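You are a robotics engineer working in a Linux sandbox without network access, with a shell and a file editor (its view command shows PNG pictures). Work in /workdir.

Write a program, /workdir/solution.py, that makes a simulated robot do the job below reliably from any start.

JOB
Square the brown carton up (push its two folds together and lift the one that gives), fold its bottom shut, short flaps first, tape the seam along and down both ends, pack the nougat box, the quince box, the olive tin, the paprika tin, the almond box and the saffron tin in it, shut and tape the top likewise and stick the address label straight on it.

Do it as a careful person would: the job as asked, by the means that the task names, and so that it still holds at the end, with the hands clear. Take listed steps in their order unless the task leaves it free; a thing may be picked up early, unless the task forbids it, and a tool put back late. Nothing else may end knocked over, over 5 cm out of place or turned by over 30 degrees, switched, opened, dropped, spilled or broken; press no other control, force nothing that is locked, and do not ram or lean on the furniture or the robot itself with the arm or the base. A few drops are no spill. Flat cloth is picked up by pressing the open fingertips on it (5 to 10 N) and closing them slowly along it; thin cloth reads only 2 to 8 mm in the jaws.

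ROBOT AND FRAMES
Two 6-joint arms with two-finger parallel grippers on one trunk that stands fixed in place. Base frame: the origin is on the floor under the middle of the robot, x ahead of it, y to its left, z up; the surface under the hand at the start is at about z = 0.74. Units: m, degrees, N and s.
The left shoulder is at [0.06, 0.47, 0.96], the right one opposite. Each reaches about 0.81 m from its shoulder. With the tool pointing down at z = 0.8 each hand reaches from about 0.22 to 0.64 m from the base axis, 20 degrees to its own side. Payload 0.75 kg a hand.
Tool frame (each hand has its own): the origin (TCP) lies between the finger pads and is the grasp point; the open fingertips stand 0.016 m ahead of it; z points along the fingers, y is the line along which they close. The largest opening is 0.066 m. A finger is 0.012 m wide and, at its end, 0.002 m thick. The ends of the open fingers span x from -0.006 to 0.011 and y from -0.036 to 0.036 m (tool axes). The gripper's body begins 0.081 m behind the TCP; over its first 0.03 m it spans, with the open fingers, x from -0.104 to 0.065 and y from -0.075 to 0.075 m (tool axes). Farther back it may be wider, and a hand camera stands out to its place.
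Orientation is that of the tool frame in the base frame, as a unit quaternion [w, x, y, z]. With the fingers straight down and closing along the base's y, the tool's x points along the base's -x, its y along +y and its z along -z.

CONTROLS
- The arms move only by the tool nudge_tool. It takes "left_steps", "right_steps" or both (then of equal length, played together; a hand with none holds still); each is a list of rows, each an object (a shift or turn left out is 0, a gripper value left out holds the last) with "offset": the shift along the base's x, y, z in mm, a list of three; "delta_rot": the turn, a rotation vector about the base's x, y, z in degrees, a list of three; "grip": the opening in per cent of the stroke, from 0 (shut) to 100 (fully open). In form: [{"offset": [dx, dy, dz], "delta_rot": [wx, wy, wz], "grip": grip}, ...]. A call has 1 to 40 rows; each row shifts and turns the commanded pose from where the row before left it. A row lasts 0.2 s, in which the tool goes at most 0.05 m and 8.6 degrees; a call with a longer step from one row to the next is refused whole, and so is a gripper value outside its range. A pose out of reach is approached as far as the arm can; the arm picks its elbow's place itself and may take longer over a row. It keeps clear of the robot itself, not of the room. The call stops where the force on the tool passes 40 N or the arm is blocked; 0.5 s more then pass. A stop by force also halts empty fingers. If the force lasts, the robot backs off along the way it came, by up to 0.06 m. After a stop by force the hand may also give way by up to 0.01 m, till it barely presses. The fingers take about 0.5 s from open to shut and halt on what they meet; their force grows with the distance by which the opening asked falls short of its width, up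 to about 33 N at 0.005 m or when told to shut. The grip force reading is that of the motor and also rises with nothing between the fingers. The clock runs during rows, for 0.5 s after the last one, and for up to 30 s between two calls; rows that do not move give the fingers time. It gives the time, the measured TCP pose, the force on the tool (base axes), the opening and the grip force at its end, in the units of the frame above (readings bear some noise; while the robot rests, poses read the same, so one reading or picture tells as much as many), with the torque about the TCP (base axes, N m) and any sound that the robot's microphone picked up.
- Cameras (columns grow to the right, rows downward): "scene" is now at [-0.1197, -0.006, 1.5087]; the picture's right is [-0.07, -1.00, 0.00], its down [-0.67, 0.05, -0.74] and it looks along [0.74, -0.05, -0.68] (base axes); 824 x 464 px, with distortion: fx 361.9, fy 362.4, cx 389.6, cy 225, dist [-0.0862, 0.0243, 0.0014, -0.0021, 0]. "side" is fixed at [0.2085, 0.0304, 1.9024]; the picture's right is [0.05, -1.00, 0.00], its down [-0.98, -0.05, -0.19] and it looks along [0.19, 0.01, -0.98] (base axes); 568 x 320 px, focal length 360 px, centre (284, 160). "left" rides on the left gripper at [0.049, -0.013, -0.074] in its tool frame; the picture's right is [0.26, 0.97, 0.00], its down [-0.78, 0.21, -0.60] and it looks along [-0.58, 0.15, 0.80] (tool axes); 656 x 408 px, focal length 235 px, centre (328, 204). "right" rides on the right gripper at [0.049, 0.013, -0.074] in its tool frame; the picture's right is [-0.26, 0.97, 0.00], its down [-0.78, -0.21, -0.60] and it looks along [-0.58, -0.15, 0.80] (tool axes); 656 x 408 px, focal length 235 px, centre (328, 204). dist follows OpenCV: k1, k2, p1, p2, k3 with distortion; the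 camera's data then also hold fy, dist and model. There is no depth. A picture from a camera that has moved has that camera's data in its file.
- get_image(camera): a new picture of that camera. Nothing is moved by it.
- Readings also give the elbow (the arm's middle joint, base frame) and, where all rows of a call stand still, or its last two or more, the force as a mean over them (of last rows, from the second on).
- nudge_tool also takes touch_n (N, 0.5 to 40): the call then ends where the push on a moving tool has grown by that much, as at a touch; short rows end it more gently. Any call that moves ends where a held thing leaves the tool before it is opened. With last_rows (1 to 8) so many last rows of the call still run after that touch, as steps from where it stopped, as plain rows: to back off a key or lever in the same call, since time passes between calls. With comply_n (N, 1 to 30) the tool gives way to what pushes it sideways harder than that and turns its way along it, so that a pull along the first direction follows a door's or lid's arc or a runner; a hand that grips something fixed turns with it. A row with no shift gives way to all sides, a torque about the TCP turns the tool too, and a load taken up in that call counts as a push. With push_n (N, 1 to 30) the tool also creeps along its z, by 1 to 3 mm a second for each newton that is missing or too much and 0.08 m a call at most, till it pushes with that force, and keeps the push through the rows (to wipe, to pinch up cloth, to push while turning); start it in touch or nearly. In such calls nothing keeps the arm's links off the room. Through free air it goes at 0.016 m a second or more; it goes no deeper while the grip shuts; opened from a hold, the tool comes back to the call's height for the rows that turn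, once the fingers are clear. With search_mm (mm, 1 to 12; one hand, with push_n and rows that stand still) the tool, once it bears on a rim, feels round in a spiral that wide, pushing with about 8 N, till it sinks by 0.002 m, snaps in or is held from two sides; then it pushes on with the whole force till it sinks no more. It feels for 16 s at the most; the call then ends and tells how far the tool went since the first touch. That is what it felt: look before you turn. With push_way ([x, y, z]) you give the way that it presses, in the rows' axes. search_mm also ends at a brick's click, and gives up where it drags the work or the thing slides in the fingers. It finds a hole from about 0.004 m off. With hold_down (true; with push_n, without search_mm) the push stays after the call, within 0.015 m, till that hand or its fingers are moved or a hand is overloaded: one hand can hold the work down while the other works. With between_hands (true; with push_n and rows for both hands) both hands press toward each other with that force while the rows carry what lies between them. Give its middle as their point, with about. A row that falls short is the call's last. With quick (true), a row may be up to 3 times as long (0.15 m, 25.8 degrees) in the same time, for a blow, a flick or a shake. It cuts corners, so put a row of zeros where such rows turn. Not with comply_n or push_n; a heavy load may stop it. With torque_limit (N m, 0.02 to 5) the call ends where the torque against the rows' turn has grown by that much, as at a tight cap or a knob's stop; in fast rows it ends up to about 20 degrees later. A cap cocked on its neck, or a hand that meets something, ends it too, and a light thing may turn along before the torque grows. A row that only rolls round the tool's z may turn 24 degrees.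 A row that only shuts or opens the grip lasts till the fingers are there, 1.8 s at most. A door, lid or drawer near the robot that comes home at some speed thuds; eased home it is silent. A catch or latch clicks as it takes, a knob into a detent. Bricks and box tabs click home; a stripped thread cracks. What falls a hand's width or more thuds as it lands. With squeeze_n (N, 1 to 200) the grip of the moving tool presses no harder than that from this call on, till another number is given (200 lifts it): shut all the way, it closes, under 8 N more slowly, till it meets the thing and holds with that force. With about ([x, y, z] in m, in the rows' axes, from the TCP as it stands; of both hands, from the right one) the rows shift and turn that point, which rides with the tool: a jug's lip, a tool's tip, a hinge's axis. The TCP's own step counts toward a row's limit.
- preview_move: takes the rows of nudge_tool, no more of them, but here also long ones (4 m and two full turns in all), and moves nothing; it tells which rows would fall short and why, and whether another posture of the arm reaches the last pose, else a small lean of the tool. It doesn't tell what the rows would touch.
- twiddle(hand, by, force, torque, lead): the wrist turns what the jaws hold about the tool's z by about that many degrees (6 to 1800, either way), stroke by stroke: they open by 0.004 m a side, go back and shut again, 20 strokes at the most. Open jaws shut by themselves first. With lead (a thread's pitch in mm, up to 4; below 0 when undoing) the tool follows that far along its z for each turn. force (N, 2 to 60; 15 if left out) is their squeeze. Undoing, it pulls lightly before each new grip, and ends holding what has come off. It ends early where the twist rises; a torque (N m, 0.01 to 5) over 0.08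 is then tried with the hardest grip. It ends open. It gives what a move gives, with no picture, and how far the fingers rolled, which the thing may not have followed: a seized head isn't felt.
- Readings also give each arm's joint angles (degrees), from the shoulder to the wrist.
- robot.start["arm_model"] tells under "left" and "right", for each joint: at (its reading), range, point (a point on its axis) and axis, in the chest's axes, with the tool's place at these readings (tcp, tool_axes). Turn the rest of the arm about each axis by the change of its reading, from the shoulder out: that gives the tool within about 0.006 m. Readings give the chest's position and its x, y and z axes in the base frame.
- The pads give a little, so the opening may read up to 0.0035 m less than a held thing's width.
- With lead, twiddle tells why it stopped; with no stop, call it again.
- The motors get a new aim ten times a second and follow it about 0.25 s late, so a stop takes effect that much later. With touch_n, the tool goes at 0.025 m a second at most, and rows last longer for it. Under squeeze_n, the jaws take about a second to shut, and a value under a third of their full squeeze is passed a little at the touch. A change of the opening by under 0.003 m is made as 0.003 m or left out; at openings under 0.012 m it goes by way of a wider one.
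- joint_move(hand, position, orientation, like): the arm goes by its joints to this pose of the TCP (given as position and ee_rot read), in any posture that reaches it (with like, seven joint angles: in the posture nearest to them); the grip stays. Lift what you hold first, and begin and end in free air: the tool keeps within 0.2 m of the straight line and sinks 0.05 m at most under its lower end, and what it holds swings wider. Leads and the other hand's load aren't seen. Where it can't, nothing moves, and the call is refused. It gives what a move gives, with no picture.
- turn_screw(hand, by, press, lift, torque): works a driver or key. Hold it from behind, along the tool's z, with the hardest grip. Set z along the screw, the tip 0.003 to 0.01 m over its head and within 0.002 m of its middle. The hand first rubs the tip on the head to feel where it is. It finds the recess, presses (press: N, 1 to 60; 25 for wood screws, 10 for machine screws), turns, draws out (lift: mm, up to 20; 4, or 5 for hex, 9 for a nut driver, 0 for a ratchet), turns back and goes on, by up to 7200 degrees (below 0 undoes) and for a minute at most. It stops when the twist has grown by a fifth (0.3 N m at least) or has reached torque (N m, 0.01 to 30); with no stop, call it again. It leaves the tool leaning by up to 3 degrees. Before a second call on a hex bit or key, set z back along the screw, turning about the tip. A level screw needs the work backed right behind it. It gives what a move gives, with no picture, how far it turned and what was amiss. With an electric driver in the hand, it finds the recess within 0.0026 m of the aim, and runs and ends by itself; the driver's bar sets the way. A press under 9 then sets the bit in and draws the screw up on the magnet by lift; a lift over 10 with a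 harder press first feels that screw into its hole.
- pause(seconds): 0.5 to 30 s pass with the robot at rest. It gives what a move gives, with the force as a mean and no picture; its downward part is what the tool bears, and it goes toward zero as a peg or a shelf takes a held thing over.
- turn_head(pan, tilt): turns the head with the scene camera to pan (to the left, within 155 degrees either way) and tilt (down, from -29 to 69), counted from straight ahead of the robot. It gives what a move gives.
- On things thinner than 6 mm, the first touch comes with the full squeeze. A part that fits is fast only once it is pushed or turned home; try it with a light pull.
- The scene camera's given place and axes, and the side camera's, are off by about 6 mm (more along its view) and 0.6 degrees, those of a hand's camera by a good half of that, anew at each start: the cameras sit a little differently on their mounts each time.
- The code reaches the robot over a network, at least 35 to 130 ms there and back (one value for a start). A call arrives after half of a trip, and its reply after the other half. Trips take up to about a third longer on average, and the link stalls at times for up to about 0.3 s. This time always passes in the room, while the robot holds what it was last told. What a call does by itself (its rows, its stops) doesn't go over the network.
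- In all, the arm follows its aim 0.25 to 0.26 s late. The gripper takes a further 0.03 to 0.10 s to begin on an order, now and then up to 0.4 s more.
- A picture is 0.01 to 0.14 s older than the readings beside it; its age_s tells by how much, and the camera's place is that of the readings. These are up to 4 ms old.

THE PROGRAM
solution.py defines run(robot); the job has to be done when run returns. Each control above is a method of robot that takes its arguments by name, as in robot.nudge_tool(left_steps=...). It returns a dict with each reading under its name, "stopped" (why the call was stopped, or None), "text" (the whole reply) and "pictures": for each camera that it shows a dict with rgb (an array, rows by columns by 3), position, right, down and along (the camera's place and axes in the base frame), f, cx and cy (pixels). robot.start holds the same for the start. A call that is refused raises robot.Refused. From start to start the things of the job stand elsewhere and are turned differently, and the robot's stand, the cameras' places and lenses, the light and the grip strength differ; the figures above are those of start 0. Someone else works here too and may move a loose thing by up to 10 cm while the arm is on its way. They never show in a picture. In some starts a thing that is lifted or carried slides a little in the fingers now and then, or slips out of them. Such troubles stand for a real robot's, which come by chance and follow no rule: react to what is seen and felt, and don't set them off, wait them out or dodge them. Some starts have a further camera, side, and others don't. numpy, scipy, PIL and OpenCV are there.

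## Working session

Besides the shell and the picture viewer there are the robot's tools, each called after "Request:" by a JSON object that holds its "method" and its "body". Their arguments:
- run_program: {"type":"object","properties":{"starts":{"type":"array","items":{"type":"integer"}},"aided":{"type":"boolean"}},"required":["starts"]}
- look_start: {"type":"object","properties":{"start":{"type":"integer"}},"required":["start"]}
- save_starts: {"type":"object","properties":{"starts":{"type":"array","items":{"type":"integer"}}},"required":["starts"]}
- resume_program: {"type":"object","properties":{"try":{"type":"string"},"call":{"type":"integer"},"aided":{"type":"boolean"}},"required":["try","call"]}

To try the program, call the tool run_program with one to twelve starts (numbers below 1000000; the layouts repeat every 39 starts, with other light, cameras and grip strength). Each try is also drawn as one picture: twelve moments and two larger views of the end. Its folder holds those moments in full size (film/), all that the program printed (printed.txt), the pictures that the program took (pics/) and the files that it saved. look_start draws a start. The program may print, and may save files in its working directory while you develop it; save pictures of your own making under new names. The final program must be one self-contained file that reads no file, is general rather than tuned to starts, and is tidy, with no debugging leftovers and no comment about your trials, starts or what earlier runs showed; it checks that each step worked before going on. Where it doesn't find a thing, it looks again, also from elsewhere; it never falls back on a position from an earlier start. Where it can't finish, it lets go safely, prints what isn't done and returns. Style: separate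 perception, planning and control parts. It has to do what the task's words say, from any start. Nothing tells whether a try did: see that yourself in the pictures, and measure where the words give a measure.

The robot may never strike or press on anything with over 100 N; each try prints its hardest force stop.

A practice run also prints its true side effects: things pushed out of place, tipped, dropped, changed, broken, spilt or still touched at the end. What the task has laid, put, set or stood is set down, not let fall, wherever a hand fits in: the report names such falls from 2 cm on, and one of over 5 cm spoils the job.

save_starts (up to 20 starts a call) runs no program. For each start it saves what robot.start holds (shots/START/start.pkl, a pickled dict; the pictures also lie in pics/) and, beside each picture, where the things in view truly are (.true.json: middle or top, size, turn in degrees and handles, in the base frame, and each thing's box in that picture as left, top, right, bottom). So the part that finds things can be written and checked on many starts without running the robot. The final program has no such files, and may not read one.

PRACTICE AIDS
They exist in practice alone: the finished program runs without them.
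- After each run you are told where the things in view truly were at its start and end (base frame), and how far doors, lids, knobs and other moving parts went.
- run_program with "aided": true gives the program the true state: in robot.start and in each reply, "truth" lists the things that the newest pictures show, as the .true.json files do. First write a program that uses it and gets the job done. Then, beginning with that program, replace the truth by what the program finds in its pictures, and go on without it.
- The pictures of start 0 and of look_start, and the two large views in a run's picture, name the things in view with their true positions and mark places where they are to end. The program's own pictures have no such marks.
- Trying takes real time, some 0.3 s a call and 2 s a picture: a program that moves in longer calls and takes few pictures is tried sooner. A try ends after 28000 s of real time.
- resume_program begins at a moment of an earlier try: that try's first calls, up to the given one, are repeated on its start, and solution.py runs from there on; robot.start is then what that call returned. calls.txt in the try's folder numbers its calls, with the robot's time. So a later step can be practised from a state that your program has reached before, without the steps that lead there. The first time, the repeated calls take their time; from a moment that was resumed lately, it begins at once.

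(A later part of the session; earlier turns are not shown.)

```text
truly, at the start (base frame, m): nougat box middle [0.568, 0.364, 0.762], turned -76.0 degrees; brown carton inside top [0.311, 0.001, 0.813], turned -119.0 degrees; quince box middle [0.478, 0.396, 0.767], turned -76.0 degrees; olive tin middle [0.503, 0.295, 0.765], turned -76.0 degrees; paprika tin middle [0.398, 0.386, 0.77], turned -76.0 degrees; almond box middle [0.426, 0.276, 0.768], turned -76.0 degrees; saffron tin middle [0.35, 0.316, 0.762], turned -76.0 degrees; address label middle [0.33, -0.521, 0.815], turned -75.0 degrees; goods board middle [0.471, 0.34, 0.745], turned -76.0 degrees; brown carton back wall middle [0.281, -0.142, 0.751], turned to 178.0 degrees (shut 90.0, open 0.0); brown carton left wall middle [0.364, 0.012, 0.748], turned to 2.0 degrees (shut 90.0, open 0.0); brown carton front top flap middle [0.421, -0.059, 0.742], turned to 0.0 degrees (shut 90.0, open 0.0); brown carton left top flap middle [0.435, -0.026, 0.748], turned to 0.0 degrees (shut 90.0, open 0.0); brown carton back top flap middle [0.354, -0.182, 0.751], turned to 0.0 degrees (shut 90.0, open 0.0); brown carton front bottom flap middle [0.274, 0.021, 0.742], turned to 0.0 degrees (shut 90.0, open 0.0); brown carton left bottom flap middle [0.294, 0.05, 0.748], turned to 0.0 degrees (shut 90.0, open 0.0)
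truly, at the end (base frame, m): brown carton middle [0.3, 0.009, 0.859], turned -149.0 degrees; nougat box middle [0.568, 0.364, 0.762], turned -76.0 degrees; brown carton inside top [0.338, -0.052, 0.901], turned -149.0 degrees; quince box middle [0.478, 0.396, 0.767], turned -76.0 degrees; olive tin middle [0.503, 0.295, 0.765], turned -76.0 degrees; paprika tin middle [0.398, 0.386, 0.77], turned -76.0 degrees; almond box middle [0.426, 0.276, 0.768], turned -76.0 degrees; saffron tin middle [0.35, 0.316, 0.762], turned -76.0 degrees; address label middle [0.33, -0.521, 0.815], turned -75.0 degrees; label feeder middle [0.366, -0.511, 0.777], turned -75.0 degrees; green tape gun middle [0.381, -0.317, 0.769], turned 10.0 degrees; goods board middle [0.471, 0.34, 0.745], turned -76.0 degrees; brown carton back wall middle [0.37, -0.116, 0.859], turned to 92.3 degrees (shut 90.0, open 0.0); brown carton right bottom flap middle [0.275, -0.092, 0.903], turned to 90.0 degrees (shut 90.0, open 0.0); brown carton back bottom flap middle [0.352, -0.086, 0.907], turned to 90.3 degrees (shut 90.0, open 0.0); brown carton right wall middle [0.244, -0.109, 0.859], turned to 87.7 degrees (shut 90.0, open 0.0)
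truly, parts that move: brown carton back wall turns from 90 (shut) to 0 (open) degrees: 178 at the start, 45 to 178 on the way, 92.3 at the end; brown carton left wall turns from 90 (shut) to 0 (open) degrees: 2 at the start, 2 to 135 on the way, 87.7 at the end; brown carton front top flap turns from 90 (shut) to 0 (open) degrees: 0 at the start, 0 to 3.4 on the way, 0.9 at the end; brown carton left top flap turns from 90 (shut) to 0 (open) degrees: 0 at the start, 0 to 0 on the way, 0 at the end; brown carton back top flap turns from 90 (shut) to 0 (open) degrees: 0 at the start, 0 to 1.4 on the way, 1.4 at the end; brown carton front bottom flap turns from 90 (shut) to 0 (open) degrees: 0 at the start, -1.5 to 90.4 on the way, 90.3 at the end; brown carton left bottom flap turns from 90 (shut) to 0 (open) degrees: 0 at the start, 0 to 140.1 on the way, 90 at the end; brown carton back bottom flap turns from 90 (shut) to 0 (open) degrees: 0 at the start, -7.8 to 90.4 on the way, 90.3 at the end

start 82: the program ran to its end; ended at 103 s after 50 calls; force stops 0; side effects: none; picture: runs/090_start82/film.png
truly, at the start (base frame, m): brown carton middle [0.457, -0.043, 0.742], turned -86.0 degrees; nougat box middle [0.488, 0.174, 0.762], turned -157.0 degrees; brown carton inside top [0.415, -0.046, 0.813], turned -86.0 degrees; quince box middle [0.505, 0.267, 0.767], turned -157.0 degrees; olive tin middle [0.41, 0.227, 0.765], turned -157.0 degrees; paprika tin middle [0.484, 0.345, 0.77], turned -157.0 degrees; almond box middle [0.379, 0.301, 0.768], turned -157.0 degrees; saffron tin middle [0.407, 0.382, 0.762], turned -157.0 degrees; address label middle [0.416, -0.535, 0.815], turned -108.0 degrees; brown carton left bottom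 flap middle [0.374, -0.013, 0.748], turned to 0.0 degrees (shut 90.0, open 0.0); brown carton front bottom flap middle [0.373, -0.049, 0.742], turned to 0.0 degrees (shut 90.0, open 0.0); brown carton left wall middle [0.454, -0.008, 0.748], turned to 2.0 degrees (shut 90.0, open 0.0); brown carton back bottom flap middle [0.382, -0.188, 0.751], turned to 0.0 degrees (shut 90.0, open 0.0); goods board middle [0.45, 0.266, 0.745], turned -157.0 degrees; brown carton back wall middle [0.466, -0.183, 0.751], turned to 178.0 degrees (shut 90.0, open 0.0); brown carton left top flap middle [0.534, -0.003, 0.748], turned to 0.0 degrees (shut 90.0, open 0.0)
truly, at the end (base frame, m): nougat box middle [0.488, 0.174, 0.762], turned -157.0 degrees; brown carton inside top [0.415, -0.046, 0.813], turned -86.0 degrees; quince box middle [0.505, 0.267, 0.767], turned -157.0 degrees; olive tin middle [0.41, 0.227, 0.765], turned -157.0 degrees; paprika tin middle [0.484, 0.345, 0.77], turned -157.0 degrees; almond box middle [0.379, 0.301, 0.768], turned -157.0 degrees; saffron tin middle [0.407, 0.382, 0.762], turned -157.0 degrees; address label middle [0.416, -0.535, 0.815], turned -108.0 degrees; label feeder middle [0.452, -0.546, 0.777], turned -108.0 degrees; green tape gun middle [0.451, -0.353, 0.769], turned -5.0 degrees; goods board middle [0.45, 0.266, 0.745], turned -157.0 degrees; brown carton right bottom flap middle [0.388, -0.223, 0.744], turned to -0.0 degrees (shut 90.0, open 0.0); brown carton back bottom flap middle [0.382, -0.188, 0.751], turned to 0.0 degrees (shut 90.0, open 0.0); brown carton back wall middle [0.466, -0.183, 0.751], turned to 178.0 degrees (shut 90.0, open 0.0)
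truly, parts that move: brown carton left bottom flap turns from 90 (shut) to 0 (open) degrees: 0 at the start, 0 to 0 on the way, 0 at the end; brown carton front bottom flap turns from 90 (shut) to 0 (open) degrees: 0 at the start, 0 to 0 on the way, 0 at the end; brown carton left wall turns from 90 (shut) to 0 (open) degrees: 2 at the start, 2 to 2 on the way, 2 at the end; brown carton back bottom flap turns from 90 (shut) to 0 (open) degrees: 0 at the start, 0 to 0 on the way, 0 at the end; brown carton back wall turns from 90 (shut) to 0 (open) degrees: 178 at the start, 178 to 178 on the way, 178 at the end; brown carton left top flap turns from 90 (shut) to 0 (open) degrees: 0 at the start, 0 to 0 on the way, 0 at the end; brown carton front top flap turns from 90 (shut) to 0 (open) degrees: 0 at the start, 0 to 0 on the way, 0 at the end; brown carton back top flap turns from 90 (shut) to 0 (open) degrees: 0 at the start, 0 to 0 on the way, 0 at the end

start 83: the program ran to its end; ended at 756 s after 359 calls; force stops 0; side effects: none; picture: runs/090_start83/film.png
truly, at the start (base frame, m): brown carton middle [0.439, 0.016, 0.742], turned -106.0 degrees; nougat box middle [0.361, 0.262, 0.762], turned 131.0 degrees; brown carton inside top [0.399, 0.028, 0.813], turned -106.0 degrees; quince box middle [0.455, 0.276, 0.767], turned 131.0 degrees; olive tin middle [0.387, 0.354, 0.765], turned 131.0 degrees; paprika tin middle [0.522, 0.321, 0.77], turned 131.0 degrees; almond box middle [0.447, 0.407, 0.768], turned 131.0 degrees; saffron tin middle [0.533, 0.406, 0.762], turned 131.0 degrees; address label middle [0.38, -0.476, 0.815], turned -87.0 degrees; brown carton back bottom flap middle [0.32, -0.095, 0.751], turned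 to 0.0 degrees (shut 90.0, open 0.0); goods board middle [0.436, 0.328, 0.745], turned 131.0 degrees; brown carton back wall middle [0.401, -0.118, 0.751], turned to 178.0 degrees (shut 90.0, open 0.0); brown carton front bottom flap middle [0.359, 0.039, 0.742], turned to 0.0 degrees (shut 90.0, open 0.0); brown carton left bottom flap middle [0.372, 0.072, 0.748], turned to 0.0 degrees (shut 90.0, open 0.0); brown carton left wall middle [0.449, 0.05, 0.748], turned to 2.0 degrees (shut 90.0, open 0.0); brown carton back top flap middle [0.481, -0.141, 0.751], turned to 0.0 degrees (shut 90.0, open 0.0)
truly, at the end (base frame, m): brown carton middle [0.327, 0.037, 0.79], turned 33.0 degrees; nougat box middle [0.414, 0.01, 0.759], turned 122.0 degrees; brown carton inside top [0.367, -0.023, 0.748], turned 33.0 degrees; quince box middle [0.391, -0.046, 0.761], turned 115.0 degrees; olive tin middle [0.306, -0.034, 0.762], turned 122.0 degrees; paprika tin middle [0.35, 0.012, 0.764], turned 123.0 degrees; almond box middle [0.383, -0.045, 0.796], turned 122.0 degrees; saffron tin middle [0.346, 0.011, 0.796], turned 121.0 degrees; address label middle [0.38, -0.476, 0.815], turned -87.0 degrees; label feeder middle [0.418, -0.474, 0.777], turned -87.0 degrees; green tape gun middle [0.423, -0.301, 0.769], turned -5.0 degrees; goods board middle [0.436, 0.328, 0.745], turned 131.0 degrees; brown carton back top flap middle [0.405, -0.078, 0.873], turned to 7.9 degrees (shut 90.0, open 0.0)
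truly, parts that move: brown carton back bottom flap turns from 90 (shut) to 0 (open) degrees: 0 at the start, -6.8 to 90.3 on the way, 90.1 at the end; brown carton back wall turns from 90 (shut) to 0 (open) degrees: 178 at the start, 45 to 178 on the way, 90.8 at the end; brown carton front bottom flap turns from 90 (shut) to 0 (open) degrees: 0 at the start, -1 to 90.4 on the way, 90.1 at the end; brown carton left bottom flap turns from 90 (shut) to 0 (open) degrees: 0 at the start, 0 to 138.6 on the way, 89.8 at the end; brown carton left wall turns from 90 (shut) to 0 (open) degrees: 2 at the start, 2 to 135 on the way, 89 at the end; brown carton back top flap turns from 90 (shut) to 0 (open) degrees: 0 at the start, -126.1 to 7.9 on the way, 7.9 at the end; brown carton left top flap turns from 90 (shut) to 0 (open) degrees: 0 at the start, 0 to 139.1 on the way, 84 at the end; brown carton front top flap turns from 90 (shut) to 0 (open) degrees: 0 at the start, -120.7 to 7.2 on the way, 7.2 at the end

start 84: the program ran to its end; ended at 417 s after 198 calls; force stops 0; side effects: none; picture: runs/090_start84/film.png
truly, at the start (base frame, m): nougat box middle [0.558, 0.317, 0.762], turned -77.0 degrees; brown carton inside top [0.411, 0.002, 0.813], turned -123.0 degrees; quince box middle [0.468, 0.35, 0.767], turned -77.0 degrees; olive tin middle [0.491, 0.249, 0.765], turned -77.0 degrees; paprika tin middle [0.388, 0.342, 0.77], turned -77.0 degrees; almond box middle [0.413, 0.231, 0.768], turned -77.0 degrees; saffron tin middle [0.338, 0.273, 0.762], turned -77.0 degrees; address label middle [0.464, -0.512, 0.815], turned -72.0 degrees; goods board middle [0.46, 0.295, 0.745], turned -77.0 degrees; brown carton back bottom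 flap middle [0.3, -0.092, 0.751], turned to 0.0 degrees (shut 90.0, open 0.0); brown carton left bottom flap middle [0.399, 0.053, 0.748], turned to 0.0 degrees (shut 90.0, open 0.0); brown carton back wall middle [0.37, -0.138, 0.751], turned to 178.0 degrees (shut 90.0, open 0.0); brown carton front bottom flap middle [0.376, 0.025, 0.742], turned to 0.0 degrees (shut 90.0, open 0.0); brown carton left wall middle [0.466, 0.009, 0.748], turned to 2.0 degrees (shut 90.0, open 0.0); brown carton back top flap middle [0.441, -0.183, 0.751], turned to 0.0 degrees (shut 90.0, open 0.0); brown carton front top flap middle [0.517, -0.066, 0.742], turned to 0.0 degrees (shut 90.0, open 0.0)
truly, at the end (base frame, m): brown carton middle [0.309, 0.005, 0.859], turned -146.0 degrees; nougat box middle [0.558, 0.317, 0.762], turned -77.0 degrees; brown carton inside top [0.349, -0.054, 0.901], turned -146.0 degrees; quince box middle [0.468, 0.35, 0.767], turned -77.0 degrees; olive tin middle [0.491, 0.249, 0.765], turned -77.0 degrees; paprika tin middle [0.388, 0.342, 0.77], turned -77.0 degrees; almond box middle [0.413, 0.231, 0.768], turned -77.0 degrees; saffron tin middle [0.338, 0.273, 0.762], turned -77.0 degrees; address label middle [0.464, -0.512, 0.815], turned -72.0 degrees; label feeder middle [0.5, -0.5, 0.777], turned -72.0 degrees; goods board middle [0.46, 0.295, 0.745], turned -77.0 degrees; green tape gun middle [0.511, -0.333, 0.769], turned 2.0 degrees; brown carton right bottom flap middle [0.29, -0.096, 0.903], turned to 90.0 degrees (shut 90.0, open 0.0); brown carton back wall middle [0.387, -0.115, 0.859], turned to 91.4 degrees (shut 90.0, open 0.0); brown carton right wall middle [0.26, -0.115, 0.859], turned to 88.6 degrees (shut 90.0, open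 0.0); brown carton back bottom flap middle [0.367, -0.086, 0.907], turned to 90.3 degrees (shut 90.0, open 0.0)
truly, parts that move: brown carton back bottom flap turns from 90 (shut) to 0 (open) degrees: 0 at the start, -8.9 to 90.4 on the way, 90.3 at the end; brown carton left bottom flap turns from 90 (shut) to 0 (open) degrees: 0 at the start, 0 to 140.3 on the way, 90 at the end; brown carton back wall turns from 90 (shut) to 0 (open) degrees: 178 at the start, 45 to 178 on the way, 91.4 at the end; brown carton front bottom flap turns from 90 (shut) to 0 (open) degrees: 0 at the start, -1.1 to 90.4 on the way, 90.3 at the end; brown carton left wall turns from 90 (shut) to 0 (open) degrees: 2 at the start, 2 to 135 on the way, 88.6 at the end; brown carton back top flap turns from 90 (shut) to 0 (open) degrees: 0 at the start, 0 to 0.4 on the way, 0.4 at the end; brown carton front top flap turns from 90 (shut) to 0 (open) degrees: 0 at the start, 0 to 1.6 on the way, 1.6 at the end; brown carton left top flap turns from 90 (shut) to 0 (open) degrees: 0 at the start, 0 to 0 on the way, -0 at the end

start 85: the program ran to its end; ended at 325 s after 142 calls; force stops 0; side effects: none; picture: runs/090_start85/film.png
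truly, at the start (base frame, m): brown carton middle [0.456, 0.045, 0.742], turned -87.0 degrees; nougat box middle [0.668, 0.298, 0.762], turned -96.0 degrees; brown carton inside top [0.414, 0.042, 0.813], turned -87.0 degrees; quince box middle [0.594, 0.359, 0.767], turned -96.0 degrees; olive tin middle [0.583, 0.256, 0.765], turned -96.0 degrees; paprika tin middle [0.516, 0.378, 0.77], turned -96.0 degrees; almond box middle [0.503, 0.265, 0.768], turned -96.0 degrees; saffron tin middle [0.446, 0.328, 0.762], turned -96.0 degrees; address label middle [0.48, -0.471, 0.815], turned -98.0 degrees; brown carton back bottom flap middle [0.38, -0.1, 0.751], turned to 0.0 degrees (shut 90.0, open 0.0); brown carton front bottom flap middle [0.372, 0.04, 0.742], turned to 0.0 degrees (shut 90.0, open 0.0); brown carton left bottom flap middle [0.374, 0.075, 0.748], turned to 0.0 degrees (shut 90.0, open 0.0); brown carton back wall middle [0.464, -0.095, 0.751], turned to 178.0 degrees (shut 90.0, open 0.0); brown carton left wall middle [0.454, 0.08, 0.748], turned to 2.0 degrees (shut 90.0, open 0.0); brown carton back top flap middle [0.547, -0.091, 0.751], turned to 0.0 degrees (shut 90.0, open 0.0); brown carton front top flap middle [0.54, 0.049, 0.742], turned to 0.0 degrees (shut 90.0, open 0.0)
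truly, at the end (base frame, m): brown carton middle [0.308, 0.007, 0.859], turned -148.0 degrees; nougat box middle [0.668, 0.298, 0.762], turned -96.0 degrees; brown carton inside top [0.346, -0.054, 0.901], turned -148.0 degrees; quince box middle [0.594, 0.359, 0.767], turned -96.0 degrees; olive tin middle [0.583, 0.256, 0.765], turned -96.0 degrees; paprika tin middle [0.516, 0.378, 0.77], turned -96.0 degrees; almond box middle [0.503, 0.265, 0.768], turned -96.0 degrees; saffron tin middle [0.446, 0.328, 0.762], turned -96.0 degrees; address label middle [0.48, -0.471, 0.815], turned -98.0 degrees; label feeder middle [0.518, -0.476, 0.777], turned -98.0 degrees; green tape gun middle [0.469, -0.307, 0.769], turned 9.0 degrees; brown carton back bottom flap middle [0.368, -0.092, 0.929], turned to 52.7 degrees (shut 90.0, open 0.0); brown carton right bottom flap middle [0.286, -0.093, 0.905], turned to 87.3 degrees (shut 90.0, open 0.0); brown carton back wall middle [0.384, -0.116, 0.859], turned to 90.6 degrees (shut 90.0, open 0.0); brown carton right wall middle [0.255, -0.111, 0.859], turned to 89.4 degrees (shut 90.0, open 0.0); goods board middle [0.569, 0.31, 0.745], turned -96.0 degrees
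truly, parts that move: brown carton back bottom flap turns from 90 (shut) to 0 (open) degrees: 0 at the start, -7.1 to 90.3 on the way, 52.7 at the end; brown carton front bottom flap turns from 90 (shut) to 0 (open) degrees: 0 at the start, -1.5 to 89.1 on the way, 43.5 at the end; brown carton left bottom flap turns from 90 (shut) to 0 (open) degrees: 0 at the start, 0 to 139.1 on the way, 86.6 at the end; brown carton back wall turns from 90 (shut) to 0 (open) degrees: 178 at the start, 45 to 178 on the way, 90.6 at the end; brown carton left wall turns from 90 (shut) to 0 (open) degrees: 2 at the start, 2 to 135 on the way, 89.4 at the end; brown carton back top flap turns from 90 (shut) to 0 (open) degrees: 0 at the start, 0 to 0.1 on the way, 0.1 at the end; brown carton front top flap turns from 90 (shut) to 0 (open) degrees: 0 at the start, 0 to 1.3 on the way, 1.3 at the end; brown carton left top flap turns from 90 (shut) to 0 (open) degrees: 0 at the start, 0 to 0 on the way, 0 at the end

start 86: the program ran to its end; ended at 731 s after 369 calls; force stops 0; side effects: none; picture: runs/090_start86/film.png
truly, at the start (base frame, m): brown carton middle [0.377, 0.039, 0.742], turned -9.0 degrees; nougat box middle [0.295, 0.324, 0.762], turned 95.0 degrees; brown carton inside top [0.371, -0.003, 0.813], turned -9.0 degrees; quince box middle [0.379, 0.28, 0.767], turned 95.0 degrees; olive tin middle [0.369, 0.383, 0.765], turned 95.0 degrees; paprika tin middle [0.46, 0.277, 0.77], turned 95.0 degrees; almond box middle [0.449, 0.391, 0.768], turned 95.0 degrees; saffron tin middle [0.518, 0.34, 0.762], turned 95.0 degrees; address label middle [0.476, -0.562, 0.815], turned -81.0 degrees; goods board middle [0.394, 0.333, 0.745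], turned 95.0 degrees; brown carton left bottom flap middle [0.33, -0.035, 0.748], turned to 0.0 degrees (shut 90.0, open 0.0); brown carton front bottom flap middle [0.364, -0.044, 0.742], turned to 0.0 degrees (shut 90.0, open 0.0); brown carton left wall middle [0.343, 0.044, 0.748], turned to 2.0 degrees (shut 90.0, open 0.0); brown carton front top flap middle [0.39, 0.122, 0.742], turned to 0.0 degrees (shut 90.0, open 0.0); brown carton left top flap middle [0.355, 0.123, 0.748], turned to 0.0 degrees (shut 90.0, open 0.0); brown carton back bottom flap middle [0.503, -0.066, 0.751], turned to 0.0 degrees (shut 90.0, open 0.0)
truly, at the end (base frame, m): brown carton middle [0.335, 0.012, 0.79], turned 38.0 degrees; nougat box middle [0.43, -0.012, 0.759], turned 127.0 degrees; quince box middle [0.401, -0.066, 0.761], turned 128.0 degrees; olive tin middle [0.321, -0.06, 0.762], turned 125.0 degrees; paprika tin middle [0.361, -0.013, 0.764], turned 127.0 degrees; almond box middle [0.402, -0.065, 0.796], turned 128.0 degrees; saffron tin middle [0.366, -0.02, 0.796], turned 132.0 degrees; address label middle [0.476, -0.562, 0.815], turned -81.0 degrees; label feeder middle [0.513, -0.556, 0.777], turned -81.0 degrees; goods board middle [0.394, 0.333, 0.745], turned 95.0 degrees; green tape gun middle [0.532, -0.389, 0.769], turned 3.0 degrees; brown carton back top flap middle [0.422, -0.095, 0.873], turned to 9.1 degrees (shut 90.0, open 0.0); brown carton left top flap middle [0.323, -0.086, 0.838], turned to 83.2 degrees (shut 90.0, open 0.0)
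truly, parts that move: brown carton left bottom flap turns from 90 (shut) to 0 (open) degrees: 0 at the start, 0 to 144.4 on the way, 89.8 at the end; brown carton front bottom flap turns from 90 (shut) to 0 (open) degrees: 0 at the start, -0.6 to 90.4 on the way, 90.2 at the end; brown carton left wall turns from 90 (shut) to 0 (open) degrees: 2 at the start, 2 to 135 on the way, 88.1 at the end; brown carton front top flap turns from 90 (shut) to 0 (open) degrees: 0 at the start, -121.4 to 7.2 on the way, 7.2 at the end; brown carton left top flap turns from 90 (shut) to 0 (open) degrees: 0 at the start, 0 to 138.1 on the way, 83.2 at the end; brown carton back bottom flap turns from 90 (shut) to 0 (open) degrees: 0 at the start, -7.8 to 90.4 on the way, 90.1 at the end; brown carton back wall turns from 90 (shut) to 0 (open) degrees: 178 at the start, 45 to 178 on the way, 91.9 at the end; brown carton back top flap turns from 90 (shut) to 0 (open) degrees: 0 at the start, -127.4 to 9.1 on the way, 9.1 at the end

start 87: the program ran to its end; ended at 1011 s after 513 calls; force stops 1, the hardest at 40 N; side effects: none; picture: runs/090_start87/film.png
truly, at the start (base frame, m): brown carton middle [0.437, 0.085, 0.742], turned -92.0 degrees; nougat box middle [0.601, 0.29, 0.762], turned -180.0 degrees; brown carton inside top [0.395, 0.087, 0.813], turned -92.0 degrees; quince box middle [0.652, 0.37, 0.767], turned -180.0 degrees; olive tin middle [0.548, 0.369, 0.765], turned -180.0 degrees; paprika tin middle [0.662, 0.45, 0.77], turned -180.0 degrees; almond box middle [0.548, 0.449, 0.768], turned -180.0 degrees; saffron tin middle [0.604, 0.514, 0.762], turned -180.0 degrees; address label middle [0.417, -0.437, 0.815], turned -74.0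 degrees; brown carton back bottom flap middle [0.348, -0.052, 0.751], turned to 0.0 degrees (shut 90.0, open 0.0); brown carton back wall middle [0.432, -0.055, 0.751], turned to 178.0 degrees (shut 90.0, open 0.0); brown carton front bottom flap middle [0.353, 0.088, 0.742], turned to 0.0 degrees (shut 90.0, open 0.0); brown carton back top flap middle [0.515, -0.058, 0.751], turned to 0.0 degrees (shut 90.0, open 0.0); brown carton left bottom flap middle [0.358, 0.123, 0.748], turned to 0.0 degrees (shut 90.0, open 0.0); brown carton left wall middle [0.438, 0.12, 0.748], turned to 2.0 degrees (shut 90.0, open 0.0); brown carton front top flap middle [0.521, 0.082, 0.742], turned to 0.0 degrees (shut 90.0, open 0.0)
truly, at the end (base frame, m): brown carton middle [0.316, 0.05, 0.79], turned 34.0 degrees; nougat box middle [0.413, 0.021, 0.759], turned 127.0 degrees; brown carton inside top [0.356, -0.01, 0.748], turned 34.0 degrees; quince box middle [0.346, -0.032, 0.769], turned 117.0 degrees; olive tin middle [0.29, -0.023, 0.762], turned -57.0 degrees; paprika tin middle [0.331, 0.025, 0.763], turned 117.0 degrees; almond box middle [0.384, -0.02, 0.765], turned 113.0 degrees; saffron tin middle [0.334, 0.026, 0.8], turned -56.0 degrees; address label middle [0.372, -0.04, 0.84], turned -53.0 degrees; label feeder middle [0.454, -0.426, 0.777], turned -74.0 degrees; green tape gun middle [0.513, -0.26, 0.769], turned -5.0 degrees; goods board middle [0.6, 0.39, 0.745], turned -180.0 degrees
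truly, parts that move: brown carton back bottom flap turns from 90 (shut) to 0 (open) degrees: 0 at the start, -7.2 to 90.4 on the way, 90 at the end; brown carton back wall turns from 90 (shut) to 0 (open) degrees: 178 at the start, 45 to 178 on the way, 90.6 at the end; brown carton front bottom flap turns from 90 (shut) to 0 (open) degrees: 0 at the start, -0.9 to 90.4 on the way, 90 at the end; brown carton back top flap turns from 90 (shut) to 0 (open) degrees: 0 at the start, -122.7 to 90.6 on the way, 90.5 at the end; brown carton left bottom flap turns from 90 (shut) to 0 (open) degrees: 0 at the start, 0 to 140 on the way, 89.7 at the end; brown carton left wall turns from 90 (shut) to 0 (open) degrees: 2 at the start, 2 to 135 on the way, 89.4 at the end; brown carton front top flap turns from 90 (shut) to 0 (open) degrees: 0 at the start, -125.7 to 90.7 on the way, 90.5 at the end; brown carton left top flap turns from 90 (shut) to 0 (open) degrees: 0 at the start, -1.3 to 139.6 on the way, 92.8 at the end

start 88: the program ran to its end; ended at 304 s after 125 calls; force stops 0; side effects: none; picture: runs/090_start88/film.png
truly, at the start (base frame, m): brown carton middle [0.476, 0.007, 0.742], turned -95.0 degrees; nougat box middle [0.507, 0.21, 0.762], turned -171.0 degrees; brown carton inside top [0.434, 0.011, 0.813], turned -95.0 degrees; quince box middle [0.546, 0.298, 0.767], turned -171.0 degrees; olive tin middle [0.443, 0.281, 0.765], turned -171.0 degrees; paprika tin middle [0.542, 0.378, 0.77], turned -171.0 degrees; almond box middle [0.43, 0.36, 0.768], turned -171.0 degrees; saffron tin middle [0.476, 0.432, 0.762], turned -171.0 degrees; address label middle [0.488, -0.485, 0.815], turned -115.0 degrees; goods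 board middle [0.491, 0.309, 0.745], turned -171.0 degrees; brown carton front bottom flap middle [0.392, 0.014, 0.742], turned to 0.0 degrees (shut 90.0, open 0.0); brown carton back bottom flap middle [0.38, -0.125, 0.751], turned to 0.0 degrees (shut 90.0, open 0.0); brown carton left bottom flap middle [0.399, 0.049, 0.748], turned to 0.0 degrees (shut 90.0, open 0.0); brown carton back wall middle [0.463, -0.132, 0.751], turned to 178.0 degrees (shut 90.0, open 0.0); brown carton left wall middle [0.479, 0.042, 0.748], turned to 2.0 degrees (shut 90.0, open 0.0); brown carton left top flap middle [0.559, 0.035, 0.748], turned to 0.0 degrees (shut 90.0, open 0.0)
truly, at the end (base frame, m): brown carton middle [0.444, -0.113, 0.859], turned -5.0 degrees; nougat box middle [0.507, 0.21, 0.762], turned -171.0 degrees; brown carton inside top [0.45, -0.042, 0.901], turned -5.0 degrees; quince box middle [0.546, 0.298, 0.767], turned -171.0 degrees; olive tin middle [0.443, 0.281, 0.765], turned -171.0 degrees; paprika tin middle [0.542, 0.378, 0.77], turned -171.0 degrees; almond box middle [0.43, 0.36, 0.768], turned -171.0 degrees; saffron tin middle [0.476, 0.432, 0.762], turned -171.0 degrees; address label middle [0.488, -0.485, 0.815], turned -115.0 degrees; label feeder middle [0.522, -0.501, 0.777], turned -115.0 degrees; green tape gun middle [0.448, -0.307, 0.769], turned 5.0 degrees; goods board middle [0.491, 0.309, 0.745], turned -171.0 degrees; brown carton front bottom flap middle [0.444, -0.113, 0.943], turned to 0.1 degrees (shut 90.0, open 0.0)
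truly, parts that move: brown carton front bottom flap turns from 90 (shut) to 0 (open) degrees: 0 at the start, 0 to 0.6 on the way, 0.1 at the end; brown carton back bottom flap turns from 90 (shut) to 0 (open) degrees: 0 at the start, -7.9 to 3 on the way, -0.1 at the end; brown carton left bottom flap turns from 90 (shut) to 0 (open) degrees: 0 at the start, 0 to 2.7 on the way, 1.3 at the end; brown carton back wall turns from 90 (shut) to 0 (open) degrees: 178 at the start, 45 to 178 on the way, 114.9 at the end; brown carton left wall turns from 90 (shut) to 0 (open) degrees: 2 at the start, 2 to 135 on the way, 65.1 at the end; brown carton left top flap turns from 90 (shut) to 0 (open) degrees: 0 at the start, 0 to 0.2 on the way, 0.2 at the end; brown carton front top flap turns from 90 (shut) to 0 (open) degrees: 0 at the start, 0 to 0.3 on the way, 0.2 at the end; brown carton back top flap turns from 90 (shut) to 0 (open) degrees: 0 at the start, 0 to 0.1 on the way, 0.1 at the end

start 89: the program ran to its end; ended at 350 s after 145 calls; force stops 0; side effects: none; picture: runs/090_start89/film.png
truly, at the start (base frame, m): brown carton middle [0.439, 0.079, 0.742], turned -80.0 degrees; nougat box middle [0.552, 0.312, 0.762], turned -96.0 degrees; brown carton inside top [0.398, 0.071, 0.813], turned -80.0 degrees; quince box middle [0.479, 0.373, 0.767], turned -96.0 degrees; olive tin middle [0.467, 0.269, 0.765], turned -96.0 degrees; paprika tin middle [0.4, 0.392, 0.77], turned -96.0 degrees; almond box middle [0.387, 0.278, 0.768], turned -96.0 degrees; saffron tin middle [0.33, 0.342, 0.762], turned -96.0 degrees; address label middle [0.473, -0.434, 0.815], turned -95.0 degrees; goods board middle [0.453, 0.323, 0.745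], turned -96.0 degrees; brown carton back bottom flap middle [0.382, -0.074, 0.751], turned to 0.0 degrees (shut 90.0, open 0.0); brown carton front bottom flap middle [0.357, 0.064, 0.742], turned to 0.0 degrees (shut 90.0, open 0.0); brown carton left bottom flap middle [0.354, 0.099, 0.748], turned to 0.0 degrees (shut 90.0, open 0.0); brown carton left top flap middle [0.512, 0.128, 0.748], turned to 0.0 degrees (shut 90.0, open 0.0); brown carton back wall middle [0.464, -0.059, 0.751], turned to 178.0 degrees (shut 90.0, open 0.0); brown carton left wall middle [0.433, 0.113, 0.748], turned to 2.0 degrees (shut 90.0, open 0.0)
truly, at the end (base frame, m): brown carton middle [0.377, -0.066, 0.859], turned -36.0 degrees; nougat box middle [0.552, 0.312, 0.762], turned -96.0 degrees; brown carton inside top [0.42, -0.008, 0.901], turned -36.0 degrees; quince box middle [0.479, 0.373, 0.767], turned -96.0 degrees; olive tin middle [0.467, 0.269, 0.765], turned -96.0 degrees; paprika tin middle [0.4, 0.392, 0.77], turned -96.0 degrees; almond box middle [0.387, 0.278, 0.768], turned -96.0 degrees; saffron tin middle [0.33, 0.342, 0.762], turned -96.0 degrees; address label middle [0.473, -0.434, 0.815], turned -95.0 degrees; label feeder middle [0.511, -0.437, 0.777], turned -95.0 degrees; goods board middle [0.453, 0.323, 0.745], turned -96.0 degrees; green tape gun middle [0.455, -0.251, 0.769], turned 1.0 degrees; brown carton front bottom flap middle [0.377, -0.066, 0.943], turned to -0.5 degrees (shut 90.0, open 0.0); brown carton left bottom flap middle [0.337, 0.053, 0.939], turned to 1.4 degrees (shut 90.0, open 0.0)
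truly, parts that move: brown carton back bottom flap turns from 90 (shut) to 0 (open) degrees: 0 at the start, -7.2 to 0.8 on the way, -1.4 at the end; brown carton front bottom flap turns from 90 (shut) to 0 (open) degrees: 0 at the start, -0.7 to 0.4 on the way, -0.5 at the end; brown carton left bottom flap turns from 90 (shut) to 0 (open) degrees: 0 at the start, -0.9 to 3.1 on the way, 1.4 at the end; brown carton left top flap turns from 90 (shut) to 0 (open) degrees: 0 at the start, 0 to 0 on the way, 0 at the end; brown carton back wall turns from 90 (shut) to 0 (open) degrees: 178 at the start, 45 to 178 on the way, 92.7 at the end; brown carton left wall turns from 90 (shut) to 0 (open) degrees: 2 at the start, 2 to 135 on the way, 87.3 at the end; brown carton back top flap turns from 90 (shut) to 0 (open) degrees: 0 at the start, 0 to 0.1 on the way, 0.1 at the end; brown carton front top flap turns from 90 (shut) to 0 (open) degrees: 0 at the start, 0 to 0 on the way, 0 at the end
```

```bash
cd /workdir && ls runs | tail -15 && wc -l src/*.py dev/harness.py && cat dev/lg.sh
```

```text
087_start3
088_start3
089_start3
090_start78
090_start79
090_start80
090_start81
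090_start82
090_start83
090_start84
090_start85
090_start86
090_start87
090_start88
090_start89
   212 src/a_base.py
   344 src/b_vision.py
   378 src/c_things.py
    90 src/d_eyes.py
   613 src/e_plan.py
   253 src/f_ctrl.py
   725 src/g_job.py
   144 dev/harness.py
  2759 total
#!/bin/bash
# compact logs: lg.sh 086
for d in /workdir/runs/$1*; do echo "## $(basename $d)"; grep -v "^ *$\|^Traceback\|^    [a-z(]\|^cpu" $d/log.txt | sed 's/File "solution.py", line [0-9]*, //; s/<run_path>.//; s/^== \([a-z]*\) .* call/=\1/; s/stopped in row//; s/the commanded pose.*measured one//' | awk '/^=/{printf "%s%s ", (p?"":""), $0; p=1; next} {if(p)print ""; p=0; print}END{print ""}' | cut -c1-${2:-170}; done
```

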